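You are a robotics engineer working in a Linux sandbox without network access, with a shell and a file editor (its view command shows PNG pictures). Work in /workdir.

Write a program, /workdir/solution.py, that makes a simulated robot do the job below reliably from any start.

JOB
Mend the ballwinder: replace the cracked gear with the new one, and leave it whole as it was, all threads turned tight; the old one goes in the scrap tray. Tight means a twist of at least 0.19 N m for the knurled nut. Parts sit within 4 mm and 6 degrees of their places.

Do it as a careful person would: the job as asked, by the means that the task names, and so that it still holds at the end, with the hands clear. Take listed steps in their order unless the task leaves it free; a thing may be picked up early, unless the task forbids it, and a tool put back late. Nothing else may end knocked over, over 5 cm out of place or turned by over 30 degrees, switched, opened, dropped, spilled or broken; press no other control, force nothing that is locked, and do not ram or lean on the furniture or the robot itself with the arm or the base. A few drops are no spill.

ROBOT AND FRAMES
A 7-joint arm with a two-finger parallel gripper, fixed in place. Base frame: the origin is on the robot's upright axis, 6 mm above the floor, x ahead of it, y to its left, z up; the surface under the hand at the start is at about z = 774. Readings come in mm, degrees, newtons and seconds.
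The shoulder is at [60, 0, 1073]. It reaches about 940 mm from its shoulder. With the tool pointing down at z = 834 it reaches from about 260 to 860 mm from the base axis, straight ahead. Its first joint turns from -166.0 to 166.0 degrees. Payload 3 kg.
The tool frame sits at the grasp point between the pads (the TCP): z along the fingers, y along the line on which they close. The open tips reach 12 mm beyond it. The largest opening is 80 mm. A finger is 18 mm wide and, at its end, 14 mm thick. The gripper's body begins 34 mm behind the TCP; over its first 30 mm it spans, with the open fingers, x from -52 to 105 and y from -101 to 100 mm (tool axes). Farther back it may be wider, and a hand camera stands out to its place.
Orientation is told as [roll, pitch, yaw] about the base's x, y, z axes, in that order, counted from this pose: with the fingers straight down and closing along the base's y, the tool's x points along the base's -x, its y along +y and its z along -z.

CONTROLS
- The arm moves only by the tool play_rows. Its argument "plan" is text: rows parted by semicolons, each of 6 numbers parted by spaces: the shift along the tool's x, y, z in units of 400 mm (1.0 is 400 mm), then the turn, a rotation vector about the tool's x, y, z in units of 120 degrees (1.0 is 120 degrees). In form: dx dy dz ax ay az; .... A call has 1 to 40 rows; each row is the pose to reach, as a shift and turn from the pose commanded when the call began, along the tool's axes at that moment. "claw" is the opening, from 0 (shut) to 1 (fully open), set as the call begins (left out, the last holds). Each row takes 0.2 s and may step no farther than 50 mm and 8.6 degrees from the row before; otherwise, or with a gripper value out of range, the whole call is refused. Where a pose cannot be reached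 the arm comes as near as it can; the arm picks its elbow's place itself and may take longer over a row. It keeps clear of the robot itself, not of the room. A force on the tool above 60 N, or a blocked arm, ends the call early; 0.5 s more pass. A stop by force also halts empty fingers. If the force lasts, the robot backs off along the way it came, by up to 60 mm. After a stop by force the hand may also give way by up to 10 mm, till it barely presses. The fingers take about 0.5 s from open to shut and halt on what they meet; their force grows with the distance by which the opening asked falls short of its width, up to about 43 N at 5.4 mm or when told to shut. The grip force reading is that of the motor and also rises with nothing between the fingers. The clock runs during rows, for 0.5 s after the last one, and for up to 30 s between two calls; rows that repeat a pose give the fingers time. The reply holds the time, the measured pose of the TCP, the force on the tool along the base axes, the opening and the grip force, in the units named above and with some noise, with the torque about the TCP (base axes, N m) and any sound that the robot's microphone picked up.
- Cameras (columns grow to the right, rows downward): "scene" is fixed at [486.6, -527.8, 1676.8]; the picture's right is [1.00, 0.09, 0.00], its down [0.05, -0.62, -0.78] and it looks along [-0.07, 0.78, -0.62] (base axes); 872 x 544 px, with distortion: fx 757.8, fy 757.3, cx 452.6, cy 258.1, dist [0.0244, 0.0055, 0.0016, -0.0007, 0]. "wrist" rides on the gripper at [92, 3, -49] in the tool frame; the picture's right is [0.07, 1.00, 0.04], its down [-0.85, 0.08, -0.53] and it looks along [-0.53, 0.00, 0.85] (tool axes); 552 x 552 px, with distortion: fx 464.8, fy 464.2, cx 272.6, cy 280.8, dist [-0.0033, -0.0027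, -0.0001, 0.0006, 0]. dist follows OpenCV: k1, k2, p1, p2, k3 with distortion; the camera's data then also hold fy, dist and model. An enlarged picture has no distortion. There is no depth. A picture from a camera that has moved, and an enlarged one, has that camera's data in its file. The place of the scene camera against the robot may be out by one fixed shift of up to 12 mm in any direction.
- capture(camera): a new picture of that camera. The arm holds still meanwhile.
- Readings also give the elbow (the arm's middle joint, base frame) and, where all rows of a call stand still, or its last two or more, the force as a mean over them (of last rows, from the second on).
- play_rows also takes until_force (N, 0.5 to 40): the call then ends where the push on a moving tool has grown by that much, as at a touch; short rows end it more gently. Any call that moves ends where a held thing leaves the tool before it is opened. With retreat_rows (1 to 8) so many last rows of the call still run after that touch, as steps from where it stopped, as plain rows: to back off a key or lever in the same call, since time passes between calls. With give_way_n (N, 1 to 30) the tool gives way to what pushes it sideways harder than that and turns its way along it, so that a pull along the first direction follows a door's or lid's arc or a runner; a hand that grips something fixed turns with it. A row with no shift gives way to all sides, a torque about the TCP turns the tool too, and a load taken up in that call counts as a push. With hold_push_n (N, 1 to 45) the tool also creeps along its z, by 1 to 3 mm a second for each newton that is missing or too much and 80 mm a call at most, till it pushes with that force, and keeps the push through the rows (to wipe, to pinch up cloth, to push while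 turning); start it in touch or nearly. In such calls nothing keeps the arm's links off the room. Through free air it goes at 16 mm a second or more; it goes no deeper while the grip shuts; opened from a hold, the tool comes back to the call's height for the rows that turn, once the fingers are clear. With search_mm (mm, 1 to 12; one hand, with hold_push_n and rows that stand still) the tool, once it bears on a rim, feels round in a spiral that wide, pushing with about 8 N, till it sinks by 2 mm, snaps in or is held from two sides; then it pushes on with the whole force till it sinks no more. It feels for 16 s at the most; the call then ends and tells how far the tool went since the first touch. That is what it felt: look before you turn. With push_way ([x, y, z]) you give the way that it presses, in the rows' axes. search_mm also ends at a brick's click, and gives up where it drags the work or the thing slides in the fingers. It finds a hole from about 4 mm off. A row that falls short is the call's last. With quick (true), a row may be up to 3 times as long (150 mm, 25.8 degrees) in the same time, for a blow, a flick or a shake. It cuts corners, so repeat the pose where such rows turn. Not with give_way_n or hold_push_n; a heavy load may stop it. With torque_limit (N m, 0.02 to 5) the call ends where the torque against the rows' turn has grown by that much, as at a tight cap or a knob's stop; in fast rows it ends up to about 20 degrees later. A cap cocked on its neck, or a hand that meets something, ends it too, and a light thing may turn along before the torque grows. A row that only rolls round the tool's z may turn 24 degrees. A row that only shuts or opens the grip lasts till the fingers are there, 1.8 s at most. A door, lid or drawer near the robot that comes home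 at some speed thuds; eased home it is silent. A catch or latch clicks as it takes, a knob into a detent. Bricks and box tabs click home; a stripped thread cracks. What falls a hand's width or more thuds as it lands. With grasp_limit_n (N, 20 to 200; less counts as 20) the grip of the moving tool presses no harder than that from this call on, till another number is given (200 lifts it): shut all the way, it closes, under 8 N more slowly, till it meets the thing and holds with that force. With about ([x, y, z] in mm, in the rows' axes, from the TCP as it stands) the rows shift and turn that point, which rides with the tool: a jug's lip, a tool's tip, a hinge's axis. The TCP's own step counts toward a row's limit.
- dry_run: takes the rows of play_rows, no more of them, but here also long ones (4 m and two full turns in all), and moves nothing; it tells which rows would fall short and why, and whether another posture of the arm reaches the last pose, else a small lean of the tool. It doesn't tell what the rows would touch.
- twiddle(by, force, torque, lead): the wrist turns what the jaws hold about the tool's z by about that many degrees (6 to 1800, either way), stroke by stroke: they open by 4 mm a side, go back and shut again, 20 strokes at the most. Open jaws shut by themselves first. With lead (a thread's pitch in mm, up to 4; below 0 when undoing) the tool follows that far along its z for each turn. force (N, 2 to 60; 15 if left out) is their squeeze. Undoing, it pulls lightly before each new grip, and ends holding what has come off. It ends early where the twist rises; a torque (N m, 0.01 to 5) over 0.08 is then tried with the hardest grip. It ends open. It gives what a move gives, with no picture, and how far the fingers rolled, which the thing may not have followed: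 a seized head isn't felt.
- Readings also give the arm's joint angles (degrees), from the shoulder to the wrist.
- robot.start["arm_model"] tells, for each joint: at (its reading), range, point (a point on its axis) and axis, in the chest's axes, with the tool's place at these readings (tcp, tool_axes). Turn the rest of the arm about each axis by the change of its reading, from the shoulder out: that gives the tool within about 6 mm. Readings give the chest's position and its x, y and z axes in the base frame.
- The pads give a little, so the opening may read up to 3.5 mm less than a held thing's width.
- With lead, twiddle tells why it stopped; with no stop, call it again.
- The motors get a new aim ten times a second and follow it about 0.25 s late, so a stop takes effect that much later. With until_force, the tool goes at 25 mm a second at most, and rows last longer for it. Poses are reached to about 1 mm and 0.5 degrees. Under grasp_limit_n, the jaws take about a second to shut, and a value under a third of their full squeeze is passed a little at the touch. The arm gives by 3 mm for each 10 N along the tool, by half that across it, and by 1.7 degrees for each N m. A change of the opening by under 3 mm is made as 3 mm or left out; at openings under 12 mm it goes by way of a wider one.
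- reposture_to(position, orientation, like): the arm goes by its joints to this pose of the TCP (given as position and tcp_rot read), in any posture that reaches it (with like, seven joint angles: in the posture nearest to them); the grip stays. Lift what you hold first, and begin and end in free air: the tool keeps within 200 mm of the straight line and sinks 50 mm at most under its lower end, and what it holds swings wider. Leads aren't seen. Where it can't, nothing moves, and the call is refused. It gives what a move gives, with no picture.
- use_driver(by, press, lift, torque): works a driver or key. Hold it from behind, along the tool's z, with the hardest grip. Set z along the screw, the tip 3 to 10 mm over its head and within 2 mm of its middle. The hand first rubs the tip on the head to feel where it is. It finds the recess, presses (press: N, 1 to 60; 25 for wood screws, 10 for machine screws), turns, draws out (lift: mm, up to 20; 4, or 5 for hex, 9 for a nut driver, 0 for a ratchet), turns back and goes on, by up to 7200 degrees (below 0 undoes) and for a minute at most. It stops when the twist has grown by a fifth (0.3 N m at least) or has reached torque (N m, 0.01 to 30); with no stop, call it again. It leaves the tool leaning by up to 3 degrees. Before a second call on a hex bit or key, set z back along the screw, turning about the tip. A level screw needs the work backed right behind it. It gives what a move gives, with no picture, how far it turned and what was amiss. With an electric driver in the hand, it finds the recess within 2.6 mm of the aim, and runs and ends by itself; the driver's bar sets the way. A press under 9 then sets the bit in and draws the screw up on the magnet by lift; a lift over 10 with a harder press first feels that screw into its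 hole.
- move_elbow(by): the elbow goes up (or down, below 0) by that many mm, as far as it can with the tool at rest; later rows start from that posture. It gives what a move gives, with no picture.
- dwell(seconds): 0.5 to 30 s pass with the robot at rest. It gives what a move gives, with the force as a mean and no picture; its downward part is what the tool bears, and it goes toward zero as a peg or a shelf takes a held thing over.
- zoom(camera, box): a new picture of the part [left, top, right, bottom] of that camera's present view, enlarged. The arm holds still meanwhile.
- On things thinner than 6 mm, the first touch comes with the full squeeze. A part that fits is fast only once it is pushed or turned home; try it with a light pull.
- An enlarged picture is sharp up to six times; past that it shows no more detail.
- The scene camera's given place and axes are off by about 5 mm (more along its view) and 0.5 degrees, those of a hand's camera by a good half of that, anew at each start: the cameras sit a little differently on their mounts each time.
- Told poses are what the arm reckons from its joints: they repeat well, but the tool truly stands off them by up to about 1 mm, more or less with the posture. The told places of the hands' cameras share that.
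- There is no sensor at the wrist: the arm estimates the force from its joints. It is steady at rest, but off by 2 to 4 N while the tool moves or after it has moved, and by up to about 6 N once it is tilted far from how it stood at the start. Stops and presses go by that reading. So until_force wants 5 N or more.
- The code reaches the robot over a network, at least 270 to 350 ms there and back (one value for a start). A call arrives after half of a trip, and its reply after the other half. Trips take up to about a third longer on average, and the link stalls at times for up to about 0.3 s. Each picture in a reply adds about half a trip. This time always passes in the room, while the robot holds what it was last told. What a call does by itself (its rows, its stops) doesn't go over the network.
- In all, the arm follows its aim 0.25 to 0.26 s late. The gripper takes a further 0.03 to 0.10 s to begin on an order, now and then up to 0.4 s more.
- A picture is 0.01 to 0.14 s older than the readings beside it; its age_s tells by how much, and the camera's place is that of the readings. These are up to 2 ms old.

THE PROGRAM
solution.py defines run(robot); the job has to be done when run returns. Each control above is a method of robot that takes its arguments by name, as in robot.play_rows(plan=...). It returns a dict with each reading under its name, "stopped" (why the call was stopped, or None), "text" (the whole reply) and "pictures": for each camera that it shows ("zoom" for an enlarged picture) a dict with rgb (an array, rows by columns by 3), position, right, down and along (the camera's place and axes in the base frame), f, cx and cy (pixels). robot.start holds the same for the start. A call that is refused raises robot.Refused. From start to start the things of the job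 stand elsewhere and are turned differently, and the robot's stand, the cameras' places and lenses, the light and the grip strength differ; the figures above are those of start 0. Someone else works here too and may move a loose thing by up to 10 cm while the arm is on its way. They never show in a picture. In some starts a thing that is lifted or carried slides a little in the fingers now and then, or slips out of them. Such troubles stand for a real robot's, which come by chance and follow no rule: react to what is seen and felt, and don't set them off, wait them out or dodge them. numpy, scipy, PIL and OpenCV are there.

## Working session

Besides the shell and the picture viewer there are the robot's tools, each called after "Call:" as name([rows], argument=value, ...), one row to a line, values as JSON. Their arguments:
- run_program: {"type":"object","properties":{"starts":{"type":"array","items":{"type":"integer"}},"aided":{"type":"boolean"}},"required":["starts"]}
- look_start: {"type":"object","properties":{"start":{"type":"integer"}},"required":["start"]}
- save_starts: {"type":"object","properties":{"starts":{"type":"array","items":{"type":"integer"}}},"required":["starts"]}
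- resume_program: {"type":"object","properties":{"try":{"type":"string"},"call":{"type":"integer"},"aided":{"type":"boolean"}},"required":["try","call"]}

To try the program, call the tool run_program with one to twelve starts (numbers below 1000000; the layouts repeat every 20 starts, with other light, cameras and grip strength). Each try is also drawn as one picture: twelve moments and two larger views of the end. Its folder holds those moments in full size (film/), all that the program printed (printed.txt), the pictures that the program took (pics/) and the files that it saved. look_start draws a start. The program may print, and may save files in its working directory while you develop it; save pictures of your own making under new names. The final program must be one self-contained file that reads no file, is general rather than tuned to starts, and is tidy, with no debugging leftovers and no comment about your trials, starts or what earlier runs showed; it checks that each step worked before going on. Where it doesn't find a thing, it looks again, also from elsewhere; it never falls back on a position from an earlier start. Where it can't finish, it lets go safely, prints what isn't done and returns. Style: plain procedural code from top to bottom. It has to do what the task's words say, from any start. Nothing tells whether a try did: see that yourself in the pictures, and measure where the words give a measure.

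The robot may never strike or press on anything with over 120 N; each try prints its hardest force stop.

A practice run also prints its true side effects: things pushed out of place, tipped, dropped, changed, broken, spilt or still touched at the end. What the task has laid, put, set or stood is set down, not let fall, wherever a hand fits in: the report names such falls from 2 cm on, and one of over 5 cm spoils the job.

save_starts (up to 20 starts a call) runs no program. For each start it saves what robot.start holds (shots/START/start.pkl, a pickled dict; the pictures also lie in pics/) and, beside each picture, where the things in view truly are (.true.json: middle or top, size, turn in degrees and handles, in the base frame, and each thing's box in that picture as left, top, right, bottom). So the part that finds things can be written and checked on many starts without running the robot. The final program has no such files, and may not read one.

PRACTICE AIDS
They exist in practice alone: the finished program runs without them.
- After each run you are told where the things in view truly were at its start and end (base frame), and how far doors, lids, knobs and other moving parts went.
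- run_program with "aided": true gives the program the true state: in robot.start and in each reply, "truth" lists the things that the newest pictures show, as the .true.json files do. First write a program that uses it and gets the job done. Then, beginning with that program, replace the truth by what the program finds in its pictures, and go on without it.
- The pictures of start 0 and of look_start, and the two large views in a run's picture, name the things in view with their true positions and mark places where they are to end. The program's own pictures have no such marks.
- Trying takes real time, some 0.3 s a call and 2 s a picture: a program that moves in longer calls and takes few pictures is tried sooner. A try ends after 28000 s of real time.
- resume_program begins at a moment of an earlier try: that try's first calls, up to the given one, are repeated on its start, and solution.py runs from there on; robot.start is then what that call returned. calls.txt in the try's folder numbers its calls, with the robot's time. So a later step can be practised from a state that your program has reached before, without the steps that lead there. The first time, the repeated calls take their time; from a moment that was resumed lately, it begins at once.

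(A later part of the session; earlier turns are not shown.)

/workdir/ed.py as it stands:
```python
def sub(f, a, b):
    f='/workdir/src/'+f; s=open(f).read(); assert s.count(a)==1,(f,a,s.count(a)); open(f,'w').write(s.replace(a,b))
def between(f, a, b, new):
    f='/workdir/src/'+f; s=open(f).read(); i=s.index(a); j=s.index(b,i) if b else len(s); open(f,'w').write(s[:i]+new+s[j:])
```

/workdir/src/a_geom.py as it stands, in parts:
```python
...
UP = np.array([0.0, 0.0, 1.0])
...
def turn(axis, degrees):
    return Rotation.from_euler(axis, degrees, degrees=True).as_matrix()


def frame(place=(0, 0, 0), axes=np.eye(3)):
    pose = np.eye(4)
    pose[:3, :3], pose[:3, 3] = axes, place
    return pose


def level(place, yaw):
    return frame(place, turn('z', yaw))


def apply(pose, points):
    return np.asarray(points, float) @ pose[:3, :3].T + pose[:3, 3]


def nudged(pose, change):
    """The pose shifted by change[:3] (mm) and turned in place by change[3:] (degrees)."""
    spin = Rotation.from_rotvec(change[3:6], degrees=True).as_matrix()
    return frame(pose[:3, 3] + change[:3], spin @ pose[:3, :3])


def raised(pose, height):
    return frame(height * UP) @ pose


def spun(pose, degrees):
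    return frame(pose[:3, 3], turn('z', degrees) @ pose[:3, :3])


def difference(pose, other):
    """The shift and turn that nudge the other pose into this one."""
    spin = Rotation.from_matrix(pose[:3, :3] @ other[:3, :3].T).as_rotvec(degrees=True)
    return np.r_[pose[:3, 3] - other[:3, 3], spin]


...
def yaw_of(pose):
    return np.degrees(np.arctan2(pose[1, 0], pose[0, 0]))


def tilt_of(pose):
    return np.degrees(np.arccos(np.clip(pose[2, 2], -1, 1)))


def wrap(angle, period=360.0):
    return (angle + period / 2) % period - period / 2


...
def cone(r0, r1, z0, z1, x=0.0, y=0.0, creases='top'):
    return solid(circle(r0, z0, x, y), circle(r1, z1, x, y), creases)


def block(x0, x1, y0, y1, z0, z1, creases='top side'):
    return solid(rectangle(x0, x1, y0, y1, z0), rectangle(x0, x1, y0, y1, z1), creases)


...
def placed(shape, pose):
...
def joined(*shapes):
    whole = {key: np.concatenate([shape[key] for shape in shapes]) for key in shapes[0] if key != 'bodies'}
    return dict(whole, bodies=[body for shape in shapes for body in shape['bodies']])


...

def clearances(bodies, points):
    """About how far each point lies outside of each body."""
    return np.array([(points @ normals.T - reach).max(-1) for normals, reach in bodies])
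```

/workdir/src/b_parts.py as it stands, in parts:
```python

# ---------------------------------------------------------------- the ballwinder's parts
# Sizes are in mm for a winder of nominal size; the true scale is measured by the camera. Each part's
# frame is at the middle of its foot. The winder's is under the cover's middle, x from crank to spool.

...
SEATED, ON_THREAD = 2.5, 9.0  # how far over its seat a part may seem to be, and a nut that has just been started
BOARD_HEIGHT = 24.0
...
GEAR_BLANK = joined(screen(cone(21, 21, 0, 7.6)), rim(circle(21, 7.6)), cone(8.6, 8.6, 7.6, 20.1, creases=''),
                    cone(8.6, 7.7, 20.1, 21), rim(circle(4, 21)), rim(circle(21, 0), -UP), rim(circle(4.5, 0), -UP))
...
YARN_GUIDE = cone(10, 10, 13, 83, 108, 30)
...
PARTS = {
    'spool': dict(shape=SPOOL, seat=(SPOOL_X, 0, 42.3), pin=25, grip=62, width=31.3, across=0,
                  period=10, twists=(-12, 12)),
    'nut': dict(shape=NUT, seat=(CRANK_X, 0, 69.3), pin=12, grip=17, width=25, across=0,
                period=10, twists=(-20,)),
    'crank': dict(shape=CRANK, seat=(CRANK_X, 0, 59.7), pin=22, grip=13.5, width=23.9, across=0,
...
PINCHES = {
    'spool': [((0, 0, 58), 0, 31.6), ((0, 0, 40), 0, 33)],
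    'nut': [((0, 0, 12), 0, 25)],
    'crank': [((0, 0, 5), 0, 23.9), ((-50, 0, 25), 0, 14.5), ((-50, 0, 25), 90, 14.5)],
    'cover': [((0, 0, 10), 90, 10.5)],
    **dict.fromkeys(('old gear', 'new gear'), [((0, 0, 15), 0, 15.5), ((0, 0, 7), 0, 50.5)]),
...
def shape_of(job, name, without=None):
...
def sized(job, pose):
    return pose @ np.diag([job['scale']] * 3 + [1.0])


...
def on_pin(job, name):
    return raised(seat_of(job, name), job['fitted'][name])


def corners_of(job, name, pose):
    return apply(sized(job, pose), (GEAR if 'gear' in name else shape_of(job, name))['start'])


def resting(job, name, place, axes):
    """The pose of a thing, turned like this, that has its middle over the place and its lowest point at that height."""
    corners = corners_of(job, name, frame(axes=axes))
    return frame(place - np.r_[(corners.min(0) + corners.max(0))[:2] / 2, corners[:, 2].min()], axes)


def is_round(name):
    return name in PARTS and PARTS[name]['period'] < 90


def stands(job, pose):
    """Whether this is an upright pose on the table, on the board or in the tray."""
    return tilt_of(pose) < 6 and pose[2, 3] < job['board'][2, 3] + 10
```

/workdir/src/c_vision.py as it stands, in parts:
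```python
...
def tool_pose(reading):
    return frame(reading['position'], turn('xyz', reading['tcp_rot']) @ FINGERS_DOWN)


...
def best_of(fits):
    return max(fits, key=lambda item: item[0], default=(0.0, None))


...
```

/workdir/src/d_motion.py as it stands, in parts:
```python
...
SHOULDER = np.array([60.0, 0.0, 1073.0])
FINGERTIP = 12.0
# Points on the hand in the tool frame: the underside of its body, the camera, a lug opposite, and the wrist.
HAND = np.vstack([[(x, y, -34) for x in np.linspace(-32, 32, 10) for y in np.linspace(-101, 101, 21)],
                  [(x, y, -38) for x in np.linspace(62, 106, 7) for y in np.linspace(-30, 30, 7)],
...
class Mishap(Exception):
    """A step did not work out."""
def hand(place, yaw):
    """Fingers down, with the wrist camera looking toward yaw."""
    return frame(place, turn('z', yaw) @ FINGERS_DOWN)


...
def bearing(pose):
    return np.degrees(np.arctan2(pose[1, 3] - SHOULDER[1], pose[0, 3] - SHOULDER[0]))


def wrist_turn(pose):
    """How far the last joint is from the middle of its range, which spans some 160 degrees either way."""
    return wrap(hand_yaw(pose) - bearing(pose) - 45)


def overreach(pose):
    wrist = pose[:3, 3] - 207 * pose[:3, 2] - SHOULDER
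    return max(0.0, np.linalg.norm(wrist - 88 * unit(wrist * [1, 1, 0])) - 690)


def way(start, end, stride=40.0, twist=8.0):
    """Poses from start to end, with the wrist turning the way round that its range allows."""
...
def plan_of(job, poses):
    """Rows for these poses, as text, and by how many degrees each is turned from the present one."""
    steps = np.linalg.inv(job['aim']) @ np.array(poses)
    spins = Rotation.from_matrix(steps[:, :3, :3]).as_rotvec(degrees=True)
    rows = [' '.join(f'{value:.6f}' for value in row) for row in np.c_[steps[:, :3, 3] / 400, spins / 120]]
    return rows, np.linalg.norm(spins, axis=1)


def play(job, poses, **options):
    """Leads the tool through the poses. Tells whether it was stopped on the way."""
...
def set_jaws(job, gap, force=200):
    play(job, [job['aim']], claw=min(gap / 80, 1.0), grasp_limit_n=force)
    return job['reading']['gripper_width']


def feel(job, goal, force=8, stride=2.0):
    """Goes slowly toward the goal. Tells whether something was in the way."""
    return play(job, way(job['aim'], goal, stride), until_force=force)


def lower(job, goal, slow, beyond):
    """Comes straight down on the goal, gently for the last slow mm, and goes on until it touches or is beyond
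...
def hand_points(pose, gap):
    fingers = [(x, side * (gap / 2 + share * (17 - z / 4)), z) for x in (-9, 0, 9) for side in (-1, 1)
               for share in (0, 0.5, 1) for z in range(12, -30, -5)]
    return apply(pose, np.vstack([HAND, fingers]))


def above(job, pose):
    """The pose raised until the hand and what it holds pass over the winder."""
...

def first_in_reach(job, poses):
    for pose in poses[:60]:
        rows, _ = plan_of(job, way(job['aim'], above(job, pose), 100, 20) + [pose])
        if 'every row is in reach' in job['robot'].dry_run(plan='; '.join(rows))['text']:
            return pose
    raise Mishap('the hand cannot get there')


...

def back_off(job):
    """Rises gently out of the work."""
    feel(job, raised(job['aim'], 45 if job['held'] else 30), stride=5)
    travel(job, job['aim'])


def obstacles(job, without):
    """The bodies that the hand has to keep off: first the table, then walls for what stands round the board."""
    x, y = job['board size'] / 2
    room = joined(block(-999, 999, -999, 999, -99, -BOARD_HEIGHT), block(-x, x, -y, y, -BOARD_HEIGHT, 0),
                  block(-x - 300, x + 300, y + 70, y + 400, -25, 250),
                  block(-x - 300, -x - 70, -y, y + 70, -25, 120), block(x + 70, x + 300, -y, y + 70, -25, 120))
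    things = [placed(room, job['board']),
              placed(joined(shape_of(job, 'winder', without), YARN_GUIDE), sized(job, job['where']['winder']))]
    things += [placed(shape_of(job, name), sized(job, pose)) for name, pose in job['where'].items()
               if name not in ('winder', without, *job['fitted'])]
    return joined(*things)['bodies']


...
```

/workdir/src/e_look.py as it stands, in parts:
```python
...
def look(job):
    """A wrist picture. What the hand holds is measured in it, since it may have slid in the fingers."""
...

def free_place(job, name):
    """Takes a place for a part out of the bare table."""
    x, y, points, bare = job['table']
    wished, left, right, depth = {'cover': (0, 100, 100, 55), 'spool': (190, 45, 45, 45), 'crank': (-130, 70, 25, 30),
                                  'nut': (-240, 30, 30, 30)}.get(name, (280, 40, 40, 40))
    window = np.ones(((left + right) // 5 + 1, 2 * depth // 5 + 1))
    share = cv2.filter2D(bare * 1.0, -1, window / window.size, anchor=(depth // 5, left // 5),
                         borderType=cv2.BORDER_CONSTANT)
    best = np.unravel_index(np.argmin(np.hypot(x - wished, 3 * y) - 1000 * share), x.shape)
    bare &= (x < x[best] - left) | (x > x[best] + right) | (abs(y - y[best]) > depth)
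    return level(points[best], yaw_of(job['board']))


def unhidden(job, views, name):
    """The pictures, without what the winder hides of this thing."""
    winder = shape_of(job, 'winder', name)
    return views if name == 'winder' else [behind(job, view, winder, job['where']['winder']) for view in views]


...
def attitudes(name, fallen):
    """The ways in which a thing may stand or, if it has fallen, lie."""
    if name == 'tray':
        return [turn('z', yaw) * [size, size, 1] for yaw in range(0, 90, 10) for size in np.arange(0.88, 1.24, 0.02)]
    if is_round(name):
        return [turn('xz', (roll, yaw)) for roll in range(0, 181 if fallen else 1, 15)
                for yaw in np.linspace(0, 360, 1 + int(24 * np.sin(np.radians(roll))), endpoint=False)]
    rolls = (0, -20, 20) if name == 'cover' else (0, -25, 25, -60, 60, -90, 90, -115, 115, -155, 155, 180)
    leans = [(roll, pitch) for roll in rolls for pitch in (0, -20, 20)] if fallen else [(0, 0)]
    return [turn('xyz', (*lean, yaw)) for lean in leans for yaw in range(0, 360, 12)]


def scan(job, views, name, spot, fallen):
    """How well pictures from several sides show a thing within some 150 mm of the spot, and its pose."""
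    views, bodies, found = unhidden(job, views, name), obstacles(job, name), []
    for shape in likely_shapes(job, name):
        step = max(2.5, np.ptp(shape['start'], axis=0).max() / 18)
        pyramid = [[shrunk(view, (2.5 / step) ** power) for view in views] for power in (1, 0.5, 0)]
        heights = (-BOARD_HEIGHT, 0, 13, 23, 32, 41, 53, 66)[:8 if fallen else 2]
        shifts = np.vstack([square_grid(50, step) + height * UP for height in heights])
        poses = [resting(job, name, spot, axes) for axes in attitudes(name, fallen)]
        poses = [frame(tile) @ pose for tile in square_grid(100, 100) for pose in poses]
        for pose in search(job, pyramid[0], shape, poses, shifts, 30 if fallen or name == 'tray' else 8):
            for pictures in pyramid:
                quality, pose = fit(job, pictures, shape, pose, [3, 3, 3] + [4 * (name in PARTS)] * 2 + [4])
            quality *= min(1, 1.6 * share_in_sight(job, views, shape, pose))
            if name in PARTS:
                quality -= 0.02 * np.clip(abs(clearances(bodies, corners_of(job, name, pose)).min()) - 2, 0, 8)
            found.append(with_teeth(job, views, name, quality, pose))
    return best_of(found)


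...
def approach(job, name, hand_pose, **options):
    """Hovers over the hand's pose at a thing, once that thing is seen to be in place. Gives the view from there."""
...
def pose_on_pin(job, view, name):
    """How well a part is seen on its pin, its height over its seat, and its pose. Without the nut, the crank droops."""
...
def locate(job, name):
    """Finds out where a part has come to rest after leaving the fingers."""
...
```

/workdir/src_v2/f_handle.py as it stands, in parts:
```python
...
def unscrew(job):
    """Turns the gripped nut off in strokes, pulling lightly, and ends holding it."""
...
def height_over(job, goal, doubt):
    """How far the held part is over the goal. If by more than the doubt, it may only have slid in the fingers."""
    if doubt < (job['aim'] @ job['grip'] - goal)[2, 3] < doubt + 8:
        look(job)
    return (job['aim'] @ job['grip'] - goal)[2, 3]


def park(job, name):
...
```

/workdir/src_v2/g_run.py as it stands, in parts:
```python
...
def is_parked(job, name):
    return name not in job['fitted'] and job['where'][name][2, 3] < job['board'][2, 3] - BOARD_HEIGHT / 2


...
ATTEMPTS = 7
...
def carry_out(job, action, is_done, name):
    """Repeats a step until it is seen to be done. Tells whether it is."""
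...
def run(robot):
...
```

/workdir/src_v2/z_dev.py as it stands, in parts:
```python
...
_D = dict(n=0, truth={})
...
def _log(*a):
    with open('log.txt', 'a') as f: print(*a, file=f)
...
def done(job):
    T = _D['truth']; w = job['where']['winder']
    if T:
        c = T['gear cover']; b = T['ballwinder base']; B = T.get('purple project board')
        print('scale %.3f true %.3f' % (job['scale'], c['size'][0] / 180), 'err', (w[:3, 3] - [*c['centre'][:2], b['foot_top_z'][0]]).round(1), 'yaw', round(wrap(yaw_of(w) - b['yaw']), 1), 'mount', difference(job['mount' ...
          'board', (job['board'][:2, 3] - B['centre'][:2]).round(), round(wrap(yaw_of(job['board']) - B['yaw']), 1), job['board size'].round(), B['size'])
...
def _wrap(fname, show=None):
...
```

```bash
cd /workdir && cat src/f_handle.py src/g_run.py src/z_dev.py; cat build.py ed.py exp.py
```

```text
# ---------------------------------------------------------------- the nut

MOST_TURNS = 12
SNUG, TIGHT = 0.12, 0.19  # N m


def rolls(pose, degrees, twist=23.9):
    count = int(np.ceil(abs(degrees) / twist))
    return [pose] + [spun(pose, degrees * (step + 1) / count) for step in range(count)]


def unscrew(job):
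    """Turns the gripped nut off in strokes, pulling lightly, and ends holding it."""
    start, stroke = job['aim'], 165
    play(job, [raised(start, -3)] + rolls(raised(start, -3), 40, 8))
    loosened = 40
    for _ in range(MOST_TURNS * 360 // stroke):
        start = raised(start, stroke / 360 * THREAD_LEAD)
        end = spun(start, stroke)
        play(job, [job['aim']] * 3 + rolls(raised(spun(start, loosened), 1), stroke - loosened)
             + [raised(end, 2)] * 2, claw=0.0)
        if job['reading']['gripper_width'] < 0.7 * PARTS['nut']['width']:
            raise Mishap('the fingers lost the nut')
        if job['reading']['position'][2] > end[2, 3] + 1.2 and not feel(job, raised(end, 8), force=5, stride=0.8):
            return
        play(job, way(job['aim'], end) + [end] + rolls(end, -stroke), claw=opening(job, 'nut') / 80)
        loosened = 0
    raise Mishap('the nut does not come off')


def nut_swing(job):
    """The hand's first yaw for a stroke on the nut and the stroke's length, keeping it clear of the spool."""
    seat = seat_of(job, 'nut')
    first = yaw_of(seat) + 48
    return first, float(np.clip(wrist_turn(hand(seat[:3, 3], first)) + 155, 35, 94))


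def start_nut(job):
    """Gives the nut its first stroke and tries it with a light pull."""
    first, swing = nut_swing(job)
    rest, stroke = job['aim'], wrap(first - swing - hand_yaw(job['aim']))
    play(job, rolls(raised(rest, -1.7), stroke, 12) + [spun(rest, stroke)] * 2, torque_limit=0.25)
    if not feel(job, raised(job['aim'], 6), force=5, stride=0.6):
        raise Mishap('the nut has not caught the thread')


def screw_on(job):
    """Runs the nut down with a light grip, then tightens it in small steps with a hard one. The torque reading
    drifts as the arm moves, so the twist is taken as what it drops by when the fingers let go. The nut counts as
    tight when several such twists together exceed what is asked by more than their error."""
    first, swing = nut_swing(job)
    start = hand((on_pin(job, 'nut') @ np.linalg.inv(usual_grip(job, 'nut')))[:3, 3], first)
    travel(job, start, claw=opening(job, 'nut') / 80)
    if lower(job, start, 10, 0) > 3:
        raise Mishap('the fingers were held up over the nut')
    twists, surplus, turned, used = [0.0], 0.0, 0.0, 0.0
    while turned < MOST_TURNS * 360 and sum(twist > SNUG for twist in twists[-16:]) < 12:
        snug = max(twists[-3:]) > SNUG
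        back = used if not snug else min(used, 45) if used > swing - 5 else 0
        used -= back
        rest = spun(raised(start, -turned / 360 * THREAD_LEAD), -used)
        play(job, rolls(spun(rest, -back), back))
        push, stroke, squeeze, limit = (2.5, 5, 200, 0.8) if snug else (1.7, swing, 20, 0.25)
        stopped = play(job, [rest] * 4 + rolls(raised(rest, -push), -stroke, 12),
                       claw=0.0, grasp_limit_n=squeeze, torque_limit=limit)
        loaded = job['reading']
        set_jaws(job, opening(job, 'nut'))
        if loaded['gripper_width'] < 0.7 * PARTS['nut']['width']:
            raise Mishap('the fingers lost the nut')
        twists.append(limit if stopped else loaded['ft_torque'][2] - job['reading']['ft_torque'][2])
        surplus = max(0.0, surplus + min(twists[-1] - TIGHT, 0.15))
        if surplus > 0.24:
            return
        stroke = wrap(hand_yaw(rest) - hand_yaw(job['aim']))
        turned, used = turned + stroke, used + stroke
    raise Mishap('the nut does not come tight')


# ---------------------------------------------------------------- taking and placing

ASIDES = [(0, 0)] + [(1.4, angle) for angle in range(0, 360, 60)] + [(2.5, angle) for angle in range(30, 360, 60)]


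def take(job, name):
    if job['held'] == name:
        return
    fitted, grip = name in job['fitted'], usual_grip(job, name)

    def hand_pose():
        pose = hand_on(job, name, on_pin(job, name) if fitted else job['where'][name], grip)
        return spun(pose, -90 - wrist_turn(pose)) if fitted and name == 'nut' else pose

    view = approach(job, 'winder' if fitted else name, hand_pose, claw=1.0)
    goal = hand_pose()
    if fitted and name == 'crank':
        pose = pose_on_pin(job, view, name)[2]
        job['crank turn'] = wrap(yaw_of(pose) - yaw_of(job['where']['winder']))
        goal = spun(goal, job['crank turn'])
        grip = np.linalg.inv(goal) @ pose
    set_jaws(job, opening(job, name))
    if lower(job, goal, 10, 0) > 3:
        raise Mishap(f'the fingers were held up over the {name}')
    job['where'][name], job['astray'] = goal @ grip, name
    if abs(set_jaws(job, 0) - PARTS[name]['width'] * job['scale']) > 3:
        raise Mishap(f'the fingers did not close on the {name}')
    if fitted and name == 'nut':
        job['tight'] = False
        unscrew(job)
    job['held'], job['grip'] = name, grip
    job['fitted'].pop(name, None)
    if fitted and feel(job, raised(job['aim'], PARTS[name]['pin'] * job['scale'] + 5), stride=3):
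        raise Mishap(f'the {name} is stuck')


def let_go(job):
    name, job['held'] = job['held'], None
    job['where'][name] = tool_pose(job['reading']) @ job['grip']
    set_jaws(job, opening(job, name))
    back_off(job)
    locate(job, name)


def height_over(job, goal, doubt):
    """How far the held part is over the goal. If by more than the doubt, it may only have slid in the fingers."""
    if doubt < (job['aim'] @ job['grip'] - goal)[2, 3] < doubt + 8:
        look(job)
    return (job['aim'] @ job['grip'] - goal)[2, 3]


def park(job, name):
    take(job, name)
    place = free_place(job, name)
    travel(job, hand_on(job, name, place, job['grip']))
    look(job)
    lower(job, hand_on(job, name, place, job['grip']), 10, 12)
    if abs(height_over(job, place, 6)) > 8:
        raise Mishap(f'the {name} did not meet the table where it should')
    let_go(job)


def scrap(job, name):
    def floor():
        return level(job['where']['tray'][:3, 3] + 3 * UP, yaw_of(job['where']['tray']))

    take(job, name)
    approach(job, 'tray', lambda: hand_on(job, name, floor(), job['grip']))
    lower(job, hand_on(job, name, floor(), job['grip']), 22, 8)
    if abs(height_over(job, floor(), 6)) > 7:
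        raise Mishap('the old gear did not meet the floor of the tray')
    let_go(job)


def slip_on(job, name, seat):
    """Lowers the held part over its pin. Where it is held up, it is twisted under a light push and, if that is no
    help, lifted and tried a little aside."""
    facts, home = PARTS[name], ON_THREAD if name == 'nut' else SEATED
    for radius, angle in ASIDES:
        goal = frame(radius * turn('z', angle)[:, 0]) @ seat @ np.linalg.inv(job['grip'])
        for twist in (0, *facts['twists']):
            if twist:
                pressed = raised(job['aim'], -2)
                play(job, way(pressed, raised(spun(goal, twist), pressed[2, 3] - goal[2, 3]), twist=2))
            lower(job, spun(goal, twist), facts['pin'] + 6, 6)
            height = height_over(job, seat, home)
            if height < -4.5:
                raise Mishap(f'the {name} met nothing at its seat')
            if height < home:
                return
        feel(job, raised(goal, job['aim'][2, 3] - goal[2, 3] + 3), stride=0.6)
    raise Mishap(f'the {name} does not go onto its seat')


def mount(job, name):
    def hand_pose(yaw=0.0):
        pose = hand_on(job, name, spun(seat_of(job, name), yaw), job['grip'])
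        return spun(pose, nut_swing(job)[0] - hand_yaw(pose)) if name == 'nut' else pose

    take(job, name)
    view = approach(job, 'winder', hand_pose)
    yaw = job['crank turn'] if name == 'crank' else 0.0
    if name == 'new gear':
        view = behind(job, view, CASE, job['where']['winder'])
        wave = sum(tooth_wave(job, view, on_winder(job, (x, 0, 15.1)), radius, teeth)
                   for x, radius, teeth in ((CRANK_X, 33, 28), (SPOOL_X, 13.7, 12)))
        yaw = -np.degrees(np.angle(wave)) / 20
    goal = hand_pose(yaw)
    slip_on(job, name, goal @ job['grip'])
    if name == 'nut':
        start_nut(job)
    elif name in ('crank', 'cover'):
        play(job, way(job['aim'], spun(job['aim'], wrap(hand_yaw(goal) - yaw - hand_yaw(job['aim']))), twist=4))
    let_go(job)


def fasten(job, name):
    if job['tight'] or job['fitted'].get(name, np.inf) > ON_THREAD:
        mount(job, name)
    if job['fitted'].get(name, np.inf) > ON_THREAD:
        raise Mishap('the nut is not on its thread')
    job['astray'] = name
    screw_on(job)
    job['tight'] = True
    back_off(job)


# ---------------------------------------------------------------- the job

def is_parked(job, name):
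    return name not in job['fitted'] and job['where'][name][2, 3] < job['board'][2, 3] - BOARD_HEIGHT / 2


def is_scrapped(job, name):
    if name in job['fitted']:
        return False
    approach(job, 'tray', lambda: hand(job['where']['tray'][:3, 3], hand_yaw(job['aim'])))
    return distance(job['where'][name], job['where']['tray']) < 20


def is_seated(job, name):
    return job['fitted'].get(name) == 0 and (name != 'nut' or job['tight'])


ATTEMPTS = 7
STEPS = ([(park, is_parked, name) for name in ('spool', 'nut', 'crank', 'cover')] + [(scrap, is_scrapped, 'old gear')]
         + [(mount, is_seated, name) for name in ('new gear', 'cover', 'spool', 'crank')]
         + [(fasten, is_seated, 'nut')])


def carry_out(job, action, is_done, name):
    """Repeats a step until it is seen to be done. Tells whether it is."""
    in_the_work = False
    for _ in range(ATTEMPTS):
        try:
            if in_the_work:
                if not job['held']:
                    set_jaws(job, max(opening(job, name), job['reading']['gripper_width']))
                back_off(job)
            if not job['held']:
                if job['astray']:
                    locate(job, name)
                if is_done(job, name):
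                    return True
            action(job, name)
            in_the_work = False
        except Mishap as mishap:
            print(f'Trouble: {mishap}.')
            in_the_work = True
    return False


def run(robot):
    job = {'robot': robot, 'reading': robot.start, 'aim': tool_pose(robot.start),
           'mount': np.eye(4),  # how the wrist camera sits off its told pose
           'scale': 1.0,
           'where': {},  # the poses of the winder, the tray and the loose parts
           'fitted': dict.fromkeys(('old gear', 'cover', 'spool', 'crank', 'nut'), 0.0),  # heights over their seats
           'astray': None,  # the part that was last handled, until it is seen at rest
           'held': None, 'tight': False}
    steps = list(STEPS)
    try:
        survey(job)
        while steps and carry_out(job, *steps[0]):
            steps.pop(0)
        if job['held']:
            carry_out(job, park, is_parked, job['held'])
        travel(job, raised(job['aim'], 100))
    except Mishap as mishap:
        print(f'Trouble: {mishap}.')
    if steps:
        print('Not done:', ', '.join(f'{action.__name__} the {name}' for action, _, name in steps) + '.')
    else:
        print('The ballwinder is mended and the cracked gear is in the scrap tray.')


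# ---- dev hooks
import pickle as _pk, time as _tm
_D = dict(n=0, truth={})
def _truth(r):
    for t in r.get('truth') or []:
        _D['truth'][t['name']] = t
class _Spy:
    def __init__(s, robot): s.r = robot; s.start = robot.start; s.Refused = robot.Refused
    def capture(s, camera):
        _D['n'] += 1; r = s.r.capture(camera=camera); _truth(r); _D['last'] = r; return r
    def play_rows(s, **kw):
        _D['n'] += 1; r = s.r.play_rows(**kw); _truth(r)
        known = ('time','position','tcp_rot','wrist_force','ft_torque','gripper_width','grasp_force','elbow','chest position','chest axes','joint angles',"joints allow a turn about the tool's z of")
        with open('log.txt', 'a') as f:
            print(_D['n'], 'rows', kw['plan'].count(';') + 1, {k: (round(float(v), 2)) for k, v in kw.items() if k != 'plan'}, 't', r['time'], r['position'], r['tcp_rot'], 'F', r['wrist_force'], 'Tz', r['ft_torque'][2], 'w', r['gripper_width'],
                  [l for l in r['text'].split('\n') if l.split(':')[0] not in known], file=f)
        job = _D.get('job')
        if job and job['held'] and r.get('truth'):
            t = [t for t in r['truth'] if t['name'] == _NAMES[job['held']]]
            if t:
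                tool = tool_pose(r); v = (GEAR if 'gear' in job['held'] else PARTS[job['held']]['shape'])['start']
                off = apply(np.linalg.inv(tool), t[0]['centre']) - apply(sized(job, job['grip']), (v.min(0) + v.max(0)) / 2)
                dt = t[0]['tilt'] - tilt_of(tool @ job['grip'])
                if np.linalg.norm(off) > 2.2 or abs(dt) > 2.5:
                    _log('   INHAND', _D['n'], off.round(1), 'tilt', t[0]['tilt'], 'yaw', round(wrap(t[0]['yaw'] - yaw_of(tool @ job['grip']))))
        return r
_NAMES = {'spool': 'winding spool', 'nut': 'knurled nut', 'crank': 'crank', 'cover': 'gear cover', 'old gear': 'cracked gear', 'new gear': 'new gear'}
def _log(*a):
    with open('log.txt', 'a') as f: print(*a, file=f)
_take = take_picture
def take_picture(job, camera):
    view = _take(job, camera); _D['job'] = job
    r = _D['last']; pic = dict(r['pictures'][camera]); pic['rgb'] = cv2.imencode('.png', np.asarray(pic['rgb']))[1]
    _pk.dump(dict(pic=pic, camera=camera, truth=r.get('truth'), job={k: ({a: b for a, b in v.items() if a != 'pictures'} if k == 'reading' else v) for k, v in job.items() if k != 'robot'}), open('p%03d.pkl' % _D['n'], 'wb'))
    _log(_D['n'], 'picture', camera)
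    return view
_match = match
def match(job, view, shape, guess, reach, swing, *a, **k):
    m = _match(job, view, shape, guess, reach, swing, *a, **k)
    if reach == 12: _log('   match', len(shape['start']), reach, swing, [round(q, 2) for q, _ in m[:3]], difference(m[0][1], guess).round(1))
    return m
_feel = feel
def feel(job, goal, *a, **k):
    s = _feel(job, goal, *a, **k)
    _log('   feel', s, 'short by', round(job['aim'][2, 3] - goal[2, 3], 1))
    return s
def done(job):
    T = _D['truth']; w = job['where']['winder']
    if T:
        c = T['gear cover']; b = T['ballwinder base']; B = T.get('purple project board')
        print('scale %.3f true %.3f' % (job['scale'], c['size'][0] / 180), 'err', (w[:3, 3] - [*c['centre'][:2], b['foot_top_z'][0]]).round(1), 'yaw', round(wrap(yaw_of(w) - b['yaw']), 1), 'mount', difference(job['mount'], np.eye(4)).round(1),
          'board', (job['board'][:2, 3] - B['centre'][:2]).round(), round(wrap(yaw_of(job['board']) - B['yaw']), 1), job['board size'].round(), B['size'])
_run = run
def run(robot):
    _run(_Spy(robot))
def _wrap(fname, show=None):
    f = globals()[fname]
    def g(job, *a, **k):
        if not show: _log('>>', fname, *[x for x in a if isinstance(x, str)])
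        r = f(job, *a, **k)
        if show: _log('   ' + fname, *[x for x in a if isinstance(x, str)], show(job, r, *a))
        return r
    g.__name__ = fname
    globals()[fname] = g
for _n in ('take', 'park', 'scrap', 'mount', 'seek', 'unscrew', 'screw_on', 'slip_on', 'locate', 'start_nut'): _wrap(_n)
_survey = survey
def survey(job):
    _survey(job); done(job)
_init = Mishap.__init__
def _mis(s, *a):
    _init(s, *a); _log('!!', *a); print('call', _D['n'], end=' ')
Mishap.__init__ = _mis
_wrap('height_over', lambda job, r, *a: round(r, 1))
_wrap('lower', lambda job, r, *a: round(r, 1))
_wrap('pose_on_pin', lambda job, r, view, name: (round(r[0], 2), round(r[1], 1), difference(np.linalg.inv(seat_of(job, name)) @ r[2], np.eye(4)).round(1)))
STEPS = [(globals()[s[0].__name__],) + tuple(s[1:]) for s in STEPS]
np.set_printoptions(suppress=True, linewidth=200, legacy='1.25')
import glob,sys
fs=sorted(glob.glob('/workdir/src/[0a-y]_*.py'))
if 'dev' in sys.argv: fs.append('/workdir/src/z_dev.py')
out='/workdir/'+('sol_off.py' if 'off' in sys.argv else 'solution.py')
open(out,'w').write(''.join(open(f).read() for f in fs).rstrip()+'\n')
def sub(f, a, b):
    f='/workdir/src/'+f; s=open(f).read(); assert s.count(a)==1,(f,a,s.count(a)); open(f,'w').write(s.replace(a,b))
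def between(f, a, b, new):
    f='/workdir/src/'+f; s=open(f).read(); i=s.index(a); j=s.index(b,i) if b else len(s); open(f,'w').write(s[:i]+new+s[j:])
# exp.py pkl < body : builds a dev solution that starts from a saved job
import sys,os,pickle,base64,textwrap
os.system('python3 /workdir/build.py dev')
job=pickle.load(open(sys.argv[1],'rb'))['job']
body=sys.stdin.read()
open('/workdir/solution.py','a').write(f'''
import base64
def tell(job, tag, *names):
    r = job['reading']
    print(tag, r['position'], r['tcp_rot'], 'F', r['wrist_force'], 'Tz', r['ft_torque'][2], 'w', r['gripper_width'], (r['stopped'] or '')[:150],
          *[f"{{k}}{{[int(x) for x in t['centre']]}} y{{t['yaw']:.0f}} t{{t['tilt']}} f{{t['foot_top_z'][0]:.0f}};" for k in names for t in r['truth'] if k in t['name'] and 'centre' in t])
def run(robot):
    job = _pk.loads(base64.b64decode({base64.b64encode(pickle.dumps(job))!r}))
    job.update(robot=_Spy(robot), reading=robot.start, aim=tool_pose(robot.start))
'''+textwrap.indent(body,'    '))
```

```bash
cd /workdir; cat lg.py sh.py tr.py t9.py off.py; ls runs; ls runs/023_start8 | head -30
```

```text
import sys,re
# compact log view: lg.py run [from_call to_call] [-r for rows]
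run=sys.argv[1]; a=int(sys.argv[2]) if len(sys.argv)>2 else 0; b=int(sys.argv[3]) if len(sys.argv)>3 else 9999
rows='-r' in sys.argv; n=0
out=''
for l in open(f'/workdir/runs/{run}/log.txt'):
    m=re.match(r'(\d+) (rows|picture)',l)
    if m: n=int(m[1])
    if not a<=n<=b: continue
    l=re.sub(r'\s+',' ',l).strip().replace('[ ','[').replace(' ]',']').replace("'",'').replace(',','').replace(' []','').replace(' {}','')
    if m and m[2]=='rows':
        if rows: out+='\n'+l[:230]
    elif m: out+=f' |p{n}'
    elif l.startswith('>>'): out+=f'\n{n} '+l
    else: out+='; '+l
print(out)
# sh.py cols size run:n,n,n ...   (o = overlay known things)
from off import *
ims=[]
for a in sys.argv[3:]:
    if a=='o': continue
    r,ns=a.split(':'); r=glob.glob(f'/workdir/runs/{r}')[0]
    for n in ns.split(','):
        job,v,T=P(f'{r}/p{int(n):03d}.pkl'); it=[]
        if 'o' in sys.argv:
            it=[(shape_of(job,'winder'),job['where']['winder'])]
            if job['held']: it.append((PARTS[job['held']]['shape'],tool_pose(job['reading'])@job['grip']))
        ims.append(draw(job,v,it,label=r[-8:]+' '+n))
sheet(ims,int(sys.argv[1]),int(sys.argv[2]))
# tr.py run from to name... : truth at pictures
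from off import *
for f in pics(sys.argv[1]):
    n=int(f.split('/p')[-1][:-4])
    if int(sys.argv[2])<=n<=int(sys.argv[3]):
        T=pickle.load(open(f,'rb'))['truth']
        print(n,*[f"{k}{[int(x) for x in t['centre']]} y{t['yaw']:.0f} t{t['tilt']} f{t['foot_top_z'][0]:.0f};" for k in sys.argv[4:] for t in T if k in t['name'] and 'centre' in t])
from off import *
def test(run,ns,name,fallen=(False,True),show=True):
    L=[P(f'runs/{run}/p{n:03d}.pkl') for n in ns]; job=L[-1][0]; views=[l[1] for l in L]; T={}
    for l in L: T.update(l[2])
    # spot = where the camera axes meet the board's plane
    pts=[v['told'][:3,3]+v['told'][:3,2]*(job['board'][2,3]-v['told'][2,3])/v['told'][2,2] for v in views]
    spot=np.median(pts,0)
    t=T.get({'spool': 'winding spool', 'nut': 'knurled nut', 'crank': 'crank', 'cover': 'gear cover', 'old gear': 'cracked gear', 'new gear': 'new gear','tray':'scrap tray','winder':'ballwinder base'}[name])
    best=(0,None)
    for f in fallen:
        t0=time.time(); q,p=scan(job,views,name,spot,f)
        v=(GEAR if 'gear' in name else shape_of(job,name))['start']; c=apply(sized(job,p),(v.min(0)+v.max(0))/2)
        print(run,ns[0],name,f,'q %.2f'%q,'tilt %.0f'%tilt_of(p),t and t['tilt'],'err',t and (c-t['centre']).round(1),'%.0fs'%(time.time()-t0))
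        if q>best[0]: best=q,p
    return [draw(job,v,[(shape_of(job,name),best[1])]) for v in views]
if __name__=='__main__':
    ims=test('025_start8',[2,4,6],'spool')
    test('025_start8',[2,4,6],'winder',(False,))
    sheet(ims,3,400)
import os; os.system('python3 /workdir/build.py off')
from sol_off import *
import sol_off as S
import pickle,time,glob,json,sys
np.set_printoptions(suppress=True,linewidth=200,legacy='1.25')
class Cam:
    def __init__(s,pic): s.pic=pic
    def capture(s,camera): return dict(pictures={camera:s.pic})
def P(f):
    d=pickle.load(open(f,'rb')); pic=dict(d['pic']); pic['rgb']=cv2.imdecode(pic['rgb'],1)
    job=dict(d['job'],robot=Cam(pic))
    return job,take_picture(job,d['camera']),{t['name']:t for t in d['truth'] or []}
def pics(run): return sorted(glob.glob(f'/workdir/runs/{run}/p[0-9]*.pkl'),key=lambda f:int(f.split('/p')[-1][:-4]))
def draw(job,v,items,scale=1,label=None):
    im=cv2.resize(v['image'].clip(0,255).astype(np.uint8)[...,::-1],None,fx=scale,fy=scale,interpolation=cv2.INTER_CUBIC)
    for k,(sh,pose) in enumerate(items):
        pts,_=outline(job,v,sh,pose)
        for u in project(job,v,apply(sized(job,pose),pts)):
            u=(u+.5)*scale-.5
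            cv2.circle(im,(int(round(u[0])),int(round(u[1]))),1,[(0,0,255),(0,255,0),(255,0,255),(0,255,255)][k%4],-1)
    if label: cv2.putText(im,label,(4,18),0,0.6,(0,255,255),2)
    return im
def sheet(ims,cols,size=None,out='/workdir/v/a.png'):
    if size: ims=[cv2.resize(i,(size,size*ims[0].shape[0]//ims[0].shape[1]),interpolation=cv2.INTER_AREA) for i in ims]
    ims=list(ims)+[np.zeros_like(ims[0])]*(-len(ims)%cols)
    cv2.imwrite(out,np.vstack([np.hstack(ims[k:k+cols]) for k in range(0,len(ims),cols)]))
002_start18
003_start18
004_start18
005_start18
006_start18
007_start18
008_start18
009_start18
010_start18
011_start18
012_start18
013_start0
013_start1
013_start2
013_start3
014_start0
014_start1
015_start2
015_start3
015_start4
015_start5
016_start5
017_start3
018_start5
019_start5
020_start5
021_start5
022_start5
023_start10
023_start3
023_start6
023_start7
023_start8
023_start9
024_start8
025_start8
calls.txt
film
film.png
log.txt
p001.pkl
p002.pkl
p004.pkl
p006.pkl
p008.pkl
p010.pkl
p012.pkl
p014.pkl
p019.pkl
p021.pkl
p023.pkl
p025.pkl
p027.pkl
p033.pkl
p039.pkl
p041.pkl
p080.pkl
p086.pkl
p089.pkl
p095.pkl
p101.pkl
p103.pkl
p109.pkl
p115.pkl
p117.pkl
p123.pkl
```

View /workdir/start0/pics/000_scene.png

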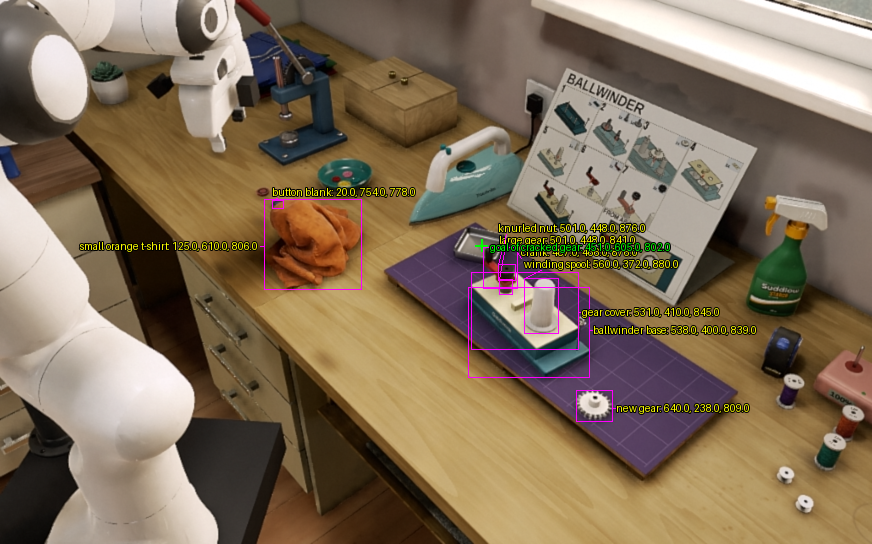

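```bash
cd /workdir && rm -rf src_v3 && cp -r src src_v3 && cat > /tmp/e1.py <<'EOF'
import sys; sys.path.insert(0,'/workdir')
from ed import *
sub('a_geom.py','''



def clearances''','''


def clearances''')
sub('b_parts.py','''
# ---------------------------------------------------------------- the ballwinder's parts''','''

# ---------------------------------------------------------------- the ballwinder's parts''')
between('b_parts.py','def corners_of','def resting','''def bulk_of(job, name):
    return joined(GEAR_BLANK, cone(26, 26, 0, 7.6)) if 'gear' in name else shape_of(job, name)


def corners_of(job, name, pose):
    return apply(sized(job, pose), bulk_of(job, name)['start'])


''')
sub('d_motion.py','FINGERTIP = 12.0\n','FINGERTIP = 12.0\nMOST_LEAN = 60.0\n')
between('d_motion.py','def first_in_reach','def back_off','''def in_reach(job, pose):
    rows, _ = plan_of(job, way(job['aim'], above(job, pose), 100, 20) + [pose])
    return 'every row is in reach' in job['robot'].dry_run(plan='; '.join(rows))['text']


def travel(job, goal, **options):
    """Straight up to a safe height, and through free air to above the goal."""
    corners = [job['aim'], above(job, job['aim']), above(job, goal)]
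    poses = [pose for start, end in zip(corners, corners[1:]) if np.abs(difference(end, start)).max() > 0.01
             for pose in way(start, end, 20 if job['held'] else 40)]
    play(job, poses or [job['aim']], **options)
    if job['reading']['stopped']:
        raise Mishap('the arm was stopped on its way')
    job['aim'] = nudged(job['aim'], 0.4 * difference(tool_pose(job['reading']), job['aim']))


''')
between('d_motion.py','def obstacles',None,'''def obstacles(job, without=None):
    """The bodies that the hand has to keep off: the table, the board, walls for what stands round it, the things."""
    x, y = job['board size'] / 2
    room = joined(block(-999, 999, -999, 999, -99, -BOARD_HEIGHT), block(-x, x, -y, y, -BOARD_HEIGHT, 0),
                  block(-999, 999, y + 70, 999, -99, 250),
                  block(-999, -x - 70, -999, 999, -99, 120), block(x + 70, 999, -999, 999, -99, 120))
    things = [placed(room, job['board']),
              placed(joined(shape_of(job, 'winder', without), YARN_GUIDE), sized(job, job['where']['winder']))]
    things += [placed(bulk_of(job, name), sized(job, pose)) for name, pose in job['where'].items()
               if name not in ('winder', without, *job['fitted'])]
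    return joined(*things)['bodies']


def awkwardness(job, bodies, pose, gap):
    """Next to nothing for a hand that is a centimetre clear of the bodies and in easy reach, that doesn't point so far
    outward that the forearm comes low, and that hasn't failed there before."""
    room = clearances(bodies, hand_points(pose, gap)).min(1)
    outward = turn('z', bearing(pose))[:, 0] @ pose[:3, 2]
    return (np.sum((10 - room).clip(0) ** 2 + 1000 * (1 - room).clip(0)) + 2000 * max(0.0, outward - 0.6)
            + 5 * overreach(pose) + 100 * max(0.0, abs(wrist_turn(pose)) - 152)
            + 150 * sum(np.linalg.norm(difference(pose, other)) < 25 for other in job['failed'])
            + 0.02 * abs(wrist_turn(pose) - wrist_turn(job['aim'])))


def opening(job, name):
    return PARTS[name]['width'] * job['scale'] + (10 if name == 'nut' else 16)


def usual_grip(job, name):
    """A part's pose in the tool frame."""
    height = (PARTS[name]['grip'] - FINGERTIP) * job['scale'] + FINGERTIP
    return np.linalg.inv(hand(height * UP, PARTS[name]['across']))


def hands_on(job, name, pose, grip, angles):
    """The poses of the hand that have the part at this pose turned by the angles; the handiest first."""
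    bodies = obstacles(job, name)
    return sorted((spun(pose, angle) @ np.linalg.inv(grip) for angle in angles),
                  key=lambda tool: awkwardness(job, bodies, tool, opening(job, name)))


def hand_on(job, name, pose, grip):
    return hands_on(job, name, pose, grip, np.arange(0, 360, PARTS[name]['period']))[0]


def is_handy(job, name):
    """Whether the usual grip gets at a part."""
    if name in job['fitted'] or not stands(job, job['where'][name]):
        return name in job['fitted']
    tool = hand_on(job, name, raised(job['where'][name], 4), usual_grip(job, name))
    return awkwardness(job, obstacles(job, name), tool, opening(job, name)) < 1000


def righted(job, name, grip):
    """The pose nearest to upright in which a part, held like this, meets level ground before the hand does."""
    for tilt in sorted(range(-180, 180, 5), key=abs):
        pose = resting(job, name, np.zeros(3), Rotation.from_rotvec(tilt * grip[1, :3], degrees=True).as_matrix())
        tool = pose @ np.linalg.inv(grip)
        if tilt_of(tool) > 179 - MOST_LEAN and hand_points(tool, 40)[:, 2].min() > 1:
            break
    return pose


def pinches(job, name):
    """The hand's poses, and the widths, for taking a part as it lies; first those that get it nearest to upright."""
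    bodies, found = obstacles(job), []
    for point, yaw, width in PINCHES[name]:
        for spin in range(0, 360, 15 if is_round(name) else 180):
            for lean in range(-180, 180, 5):
                held = hand(np.array(point) * job['scale'], yaw + spin) @ frame(axes=turn('y', lean)) @ frame(-7 * UP)
                tool, gap = job['where'][name] @ held, width * job['scale'] + 16
                if tilt_of(tool) > 179 - MOST_LEAN and abs(tool[2, 1]) < 0.5:
                    cost = max(awkwardness(job, bodies, raised(tool, rise), gap) for rise in (0, 10, 25))
                    cost += 8 * tilt_of(righted(job, name, np.linalg.inv(held))) + 100 * abs(tool[2, 1]) + abs(lean) / 5
                    found.append((cost, tool, width * job['scale']))
    return [choice[1:] for choice in sorted(found, key=lambda choice: choice[0])]
''')
between('e_look.py','def free_place','def unhidden','''def free_place(job, name):
    """A place for a part on the bare table, clear of the others and of where something has gone wrong."""
    x, y, points, bare = job['table']
    wished, length, depth = {'cover': (0, 200, 110), 'spool': (190, 90, 90), 'crank': (-160, 90, 80),
                             'nut': (-250, 60, 60)}.get(name, (270, 80, 80))
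    free = bare & (clearances(obstacles(job, name)[1:], points + 8 * UP).min(0) > 10)
    for pose in job['failed']:
        free &= np.linalg.norm(points - pose[:3, 3], axis=2) > 80 - pose[2, 3] + points[..., 2]
    share = cv2.blur(free * 1.0, (depth // 5 + 1, length // 5 + 1), borderType=cv2.BORDER_CONSTANT)
    return level(points.reshape(-1, 3)[np.argmin(np.hypot(x - wished, 3 * y) - 1000 * share)], yaw_of(job['board']))


''')
sub('e_look.py',"        free &= np.linalg.norm(points - pose[:3, 3], axis=2) > 80 - pose[2, 3] + points[..., 2]\n",
 "        free &= np.linalg.norm(points[..., :2] - pose[:2, 3], axis=2) > 15\n")
sub('e_look.py',"for lean in leans for yaw in range(0, 360, 12)]","for lean in leans for yaw in range(-84, 276 if name == 'crank' else 90, 12)]")
sub('e_look.py',"poses = [resting(job, name, spot, axes) for axes in attitudes(name, fallen)]",
 "poses = [resting(job, name, spot, heading @ axes) for axes in attitudes(name, fallen)]")
sub('e_look.py',"""obstacles(job, name), []
    for shape""","""obstacles(job, name), []
    heading = turn('z', yaw_of(job['where'][name]))
    for shape""")
between('f_handle.py','def take(','def height_over','''def grasp(job, name, goal, width):
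    job['astray'] = name
    set_jaws(job, width + (10 if name in job['fitted'] and name == 'nut' else 16))
    if lower(job, goal, 10, 0) > 3:
        raise Mishap(f'the fingers were held up over the {name}')
    if abs(set_jaws(job, 0) - width) > 3:
        raise Mishap(f'the fingers did not close on the {name}')


def lift(job, name, grip):
    job['held'], job['grip'] = name, grip
    job['fitted'].pop(name, None)
    if feel(job, raised(job['aim'], PARTS[name]['pin'] * job['scale'] + 5), stride=3):
        job['held'] = None
        raise Mishap(f'the {name} is stuck')


def take(job, name):
    """Takes an upright part in the grip that fits it to the winder."""
    fitted, grip = name in job['fitted'], usual_grip(job, name)

    def hand_pose():
        pose = hand_on(job, name, on_pin(job, name) if fitted else job['where'][name], grip)
        return spun(pose, -90 - wrist_turn(pose)) if fitted and name == 'nut' else pose

    view = approach(job, 'winder' if fitted else name, hand_pose, claw=1.0)
    goal = hand_pose()
    if fitted and name == 'crank':
        pose = pose_on_pin(job, view, name)[2]
        job['crank turn'] = wrap(yaw_of(pose) - yaw_of(job['where']['winder']))
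        goal = spun(goal, job['crank turn'])
        grip = np.linalg.inv(goal) @ pose
    job['where'][name] = goal @ grip
    grasp(job, name, goal, PARTS[name]['width'] * job['scale'])
    if fitted and name == 'nut':
        unscrew(job)
    lift(job, name, grip)


def pick_up(job, name):
    """Takes a part that has fallen over or is hard to get at."""
    for goal, width in pinches(job, name)[:40]:
        if in_reach(job, goal):
            travel(job, goal)
            grasp(job, name, goal, width)
            lift(job, name, np.linalg.inv(goal) @ job['where'][name])
            return
    raise Mishap(f'the hand cannot get at the {name}')


def let_go(job):
    name, job['held'] = job['held'], None
    job['where'][name] = tool_pose(job['reading']) @ job['grip']
    set_jaws(job, job['reading']['gripper_width'] + 12)
    back_off(job)
    locate(job, name)


''')
between('f_handle.py','def park(','def scrap','''def park(job, name):
    """Sets a part down on the table, as nearly upright as the grip allows."""
    if not job['held']:
        (take if is_handy(job, name) else pick_up)(job, name)
    place = free_place(job, name) @ righted(job, name, job['grip'])
    angles = {'cover': [0], 'crank': range(30, 240, 15)}.get(name, range(0, 360, 15))
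    goal = next((tool for tool in hands_on(job, name, place, job['grip'], angles) if in_reach(job, tool)), None)
    if goal is None:
        raise Mishap(f'the hand cannot set the {name} down')
    place = goal @ job['grip']
    travel(job, goal)
    look(job)
    lower(job, place @ np.linalg.inv(job['grip']), 10, 12)
    if abs(height_over(job, place, 6)) > 8:
        raise Mishap(f'the {name} did not meet the table where it should')
    let_go(job)


''')
sub('f_handle.py',"    if job['tight'] or job['fitted'].get(name, np.inf) > ON_THREAD:","    if job['fitted'].get(name, np.inf) > ON_THREAD:")
between('g_run.py','def is_parked','def is_scrapped','''def is_parked(job, name):
    on_table = name not in job['fitted'] and job['where'][name][2, 3] < job['board'][2, 3] - BOARD_HEIGHT / 2
    return on_table and is_handy(job, name)


''')
between('g_run.py','def carry_out','def run(','''def carry_out(job, action, is_done, name):
    """Repeats a step until it is seen to be done. Tells whether it is. A part that has fallen over, or that is still
    in the fingers after a mishap, is first stood on the table."""
    in_the_work = False
    for _ in range(ATTEMPTS):
        try:
            if in_the_work:
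                if not job['held']:
                    set_jaws(job, max(opening(job, name), job['reading']['gripper_width'] + 6))
                back_off(job)
            if job['astray'] and not job['held']:
                locate(job, name)
            if not job['held'] and is_done(job, name):
                return True
            (action if not job['held'] and is_handy(job, name) else park)(job, name)
            in_the_work = False
        except Mishap as mishap:
            print(f'Trouble: {mishap}.')
            job['failed'].append(job['aim'])
            in_the_work = True
    return False


''')
sub('g_run.py',"ATTEMPTS = 7","ATTEMPTS = 12")
sub('g_run.py',"""           'held': None, 'tight': False}""","""           'failed': [],  # the hand's poses at mishaps
           'held': None, 'tight': False}""")
sub('z_dev.py',"    def play_rows(s, **kw):\n","""    def dry_run(s, **kw):
        _D['n'] += 1; r = s.r.dry_run(**kw)
        if 'every row is in reach' not in r['text']: _log('   dry', _D['n'], r['text'][:60].replace('\\n', ' '))
        return r
    def play_rows(s, **kw):
""")
sub('z_dev.py',"""    if reach == 12: _log('   match', len(shape['start']), reach, swing, [round(q, 2) for q, _ in m[:3]], difference(m[0][1], guess).round(1))""",
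"""    if reach == 12 and m: _log('   match', round(best_of(m)[0], 2), difference(best_of(m)[1], guess)[[0, 1, 2, 5]].round(1))""")
sub('z_dev.py',"'locate', 'start_nut'","'locate', 'start_nut', 'pick_up'")
sub('z_dev.py',"STEPS = [","""def _err(job, name, pose):
    t = _D['truth'].get(dict(_NAMES, tray='scrap tray').get(name))
    if not t or pose is None: return ''
    v = bulk_of(job, name)['start']
    return 'tilt', round(tilt_of(pose)), t['tilt'], 'err', (apply(sized(job, pose), (v.min(0) + v.max(0)) / 2) - t['centre']).round(1)
_wrap('scan', lambda job, r, views, name, spot, fallen: (fallen, round(r[0], 2), _err(job, name, r[1])))
STEPS = [""")
EOF
python3 /tmp/e1.py && python3 build.py dev && python3 -c "import solution" && grep -n "dry_run" -r runs/02[0-5]*/calls.txt | head -3; grep -n "first_in_reach" src/*.py
```

```text
runs/025_start8/calls.txt:170:170 402.3 s dry_run
runs/025_start8/calls.txt:171:171 402.6 s dry_run
runs/025_start8/calls.txt:172:172 402.9 s dry_run
```

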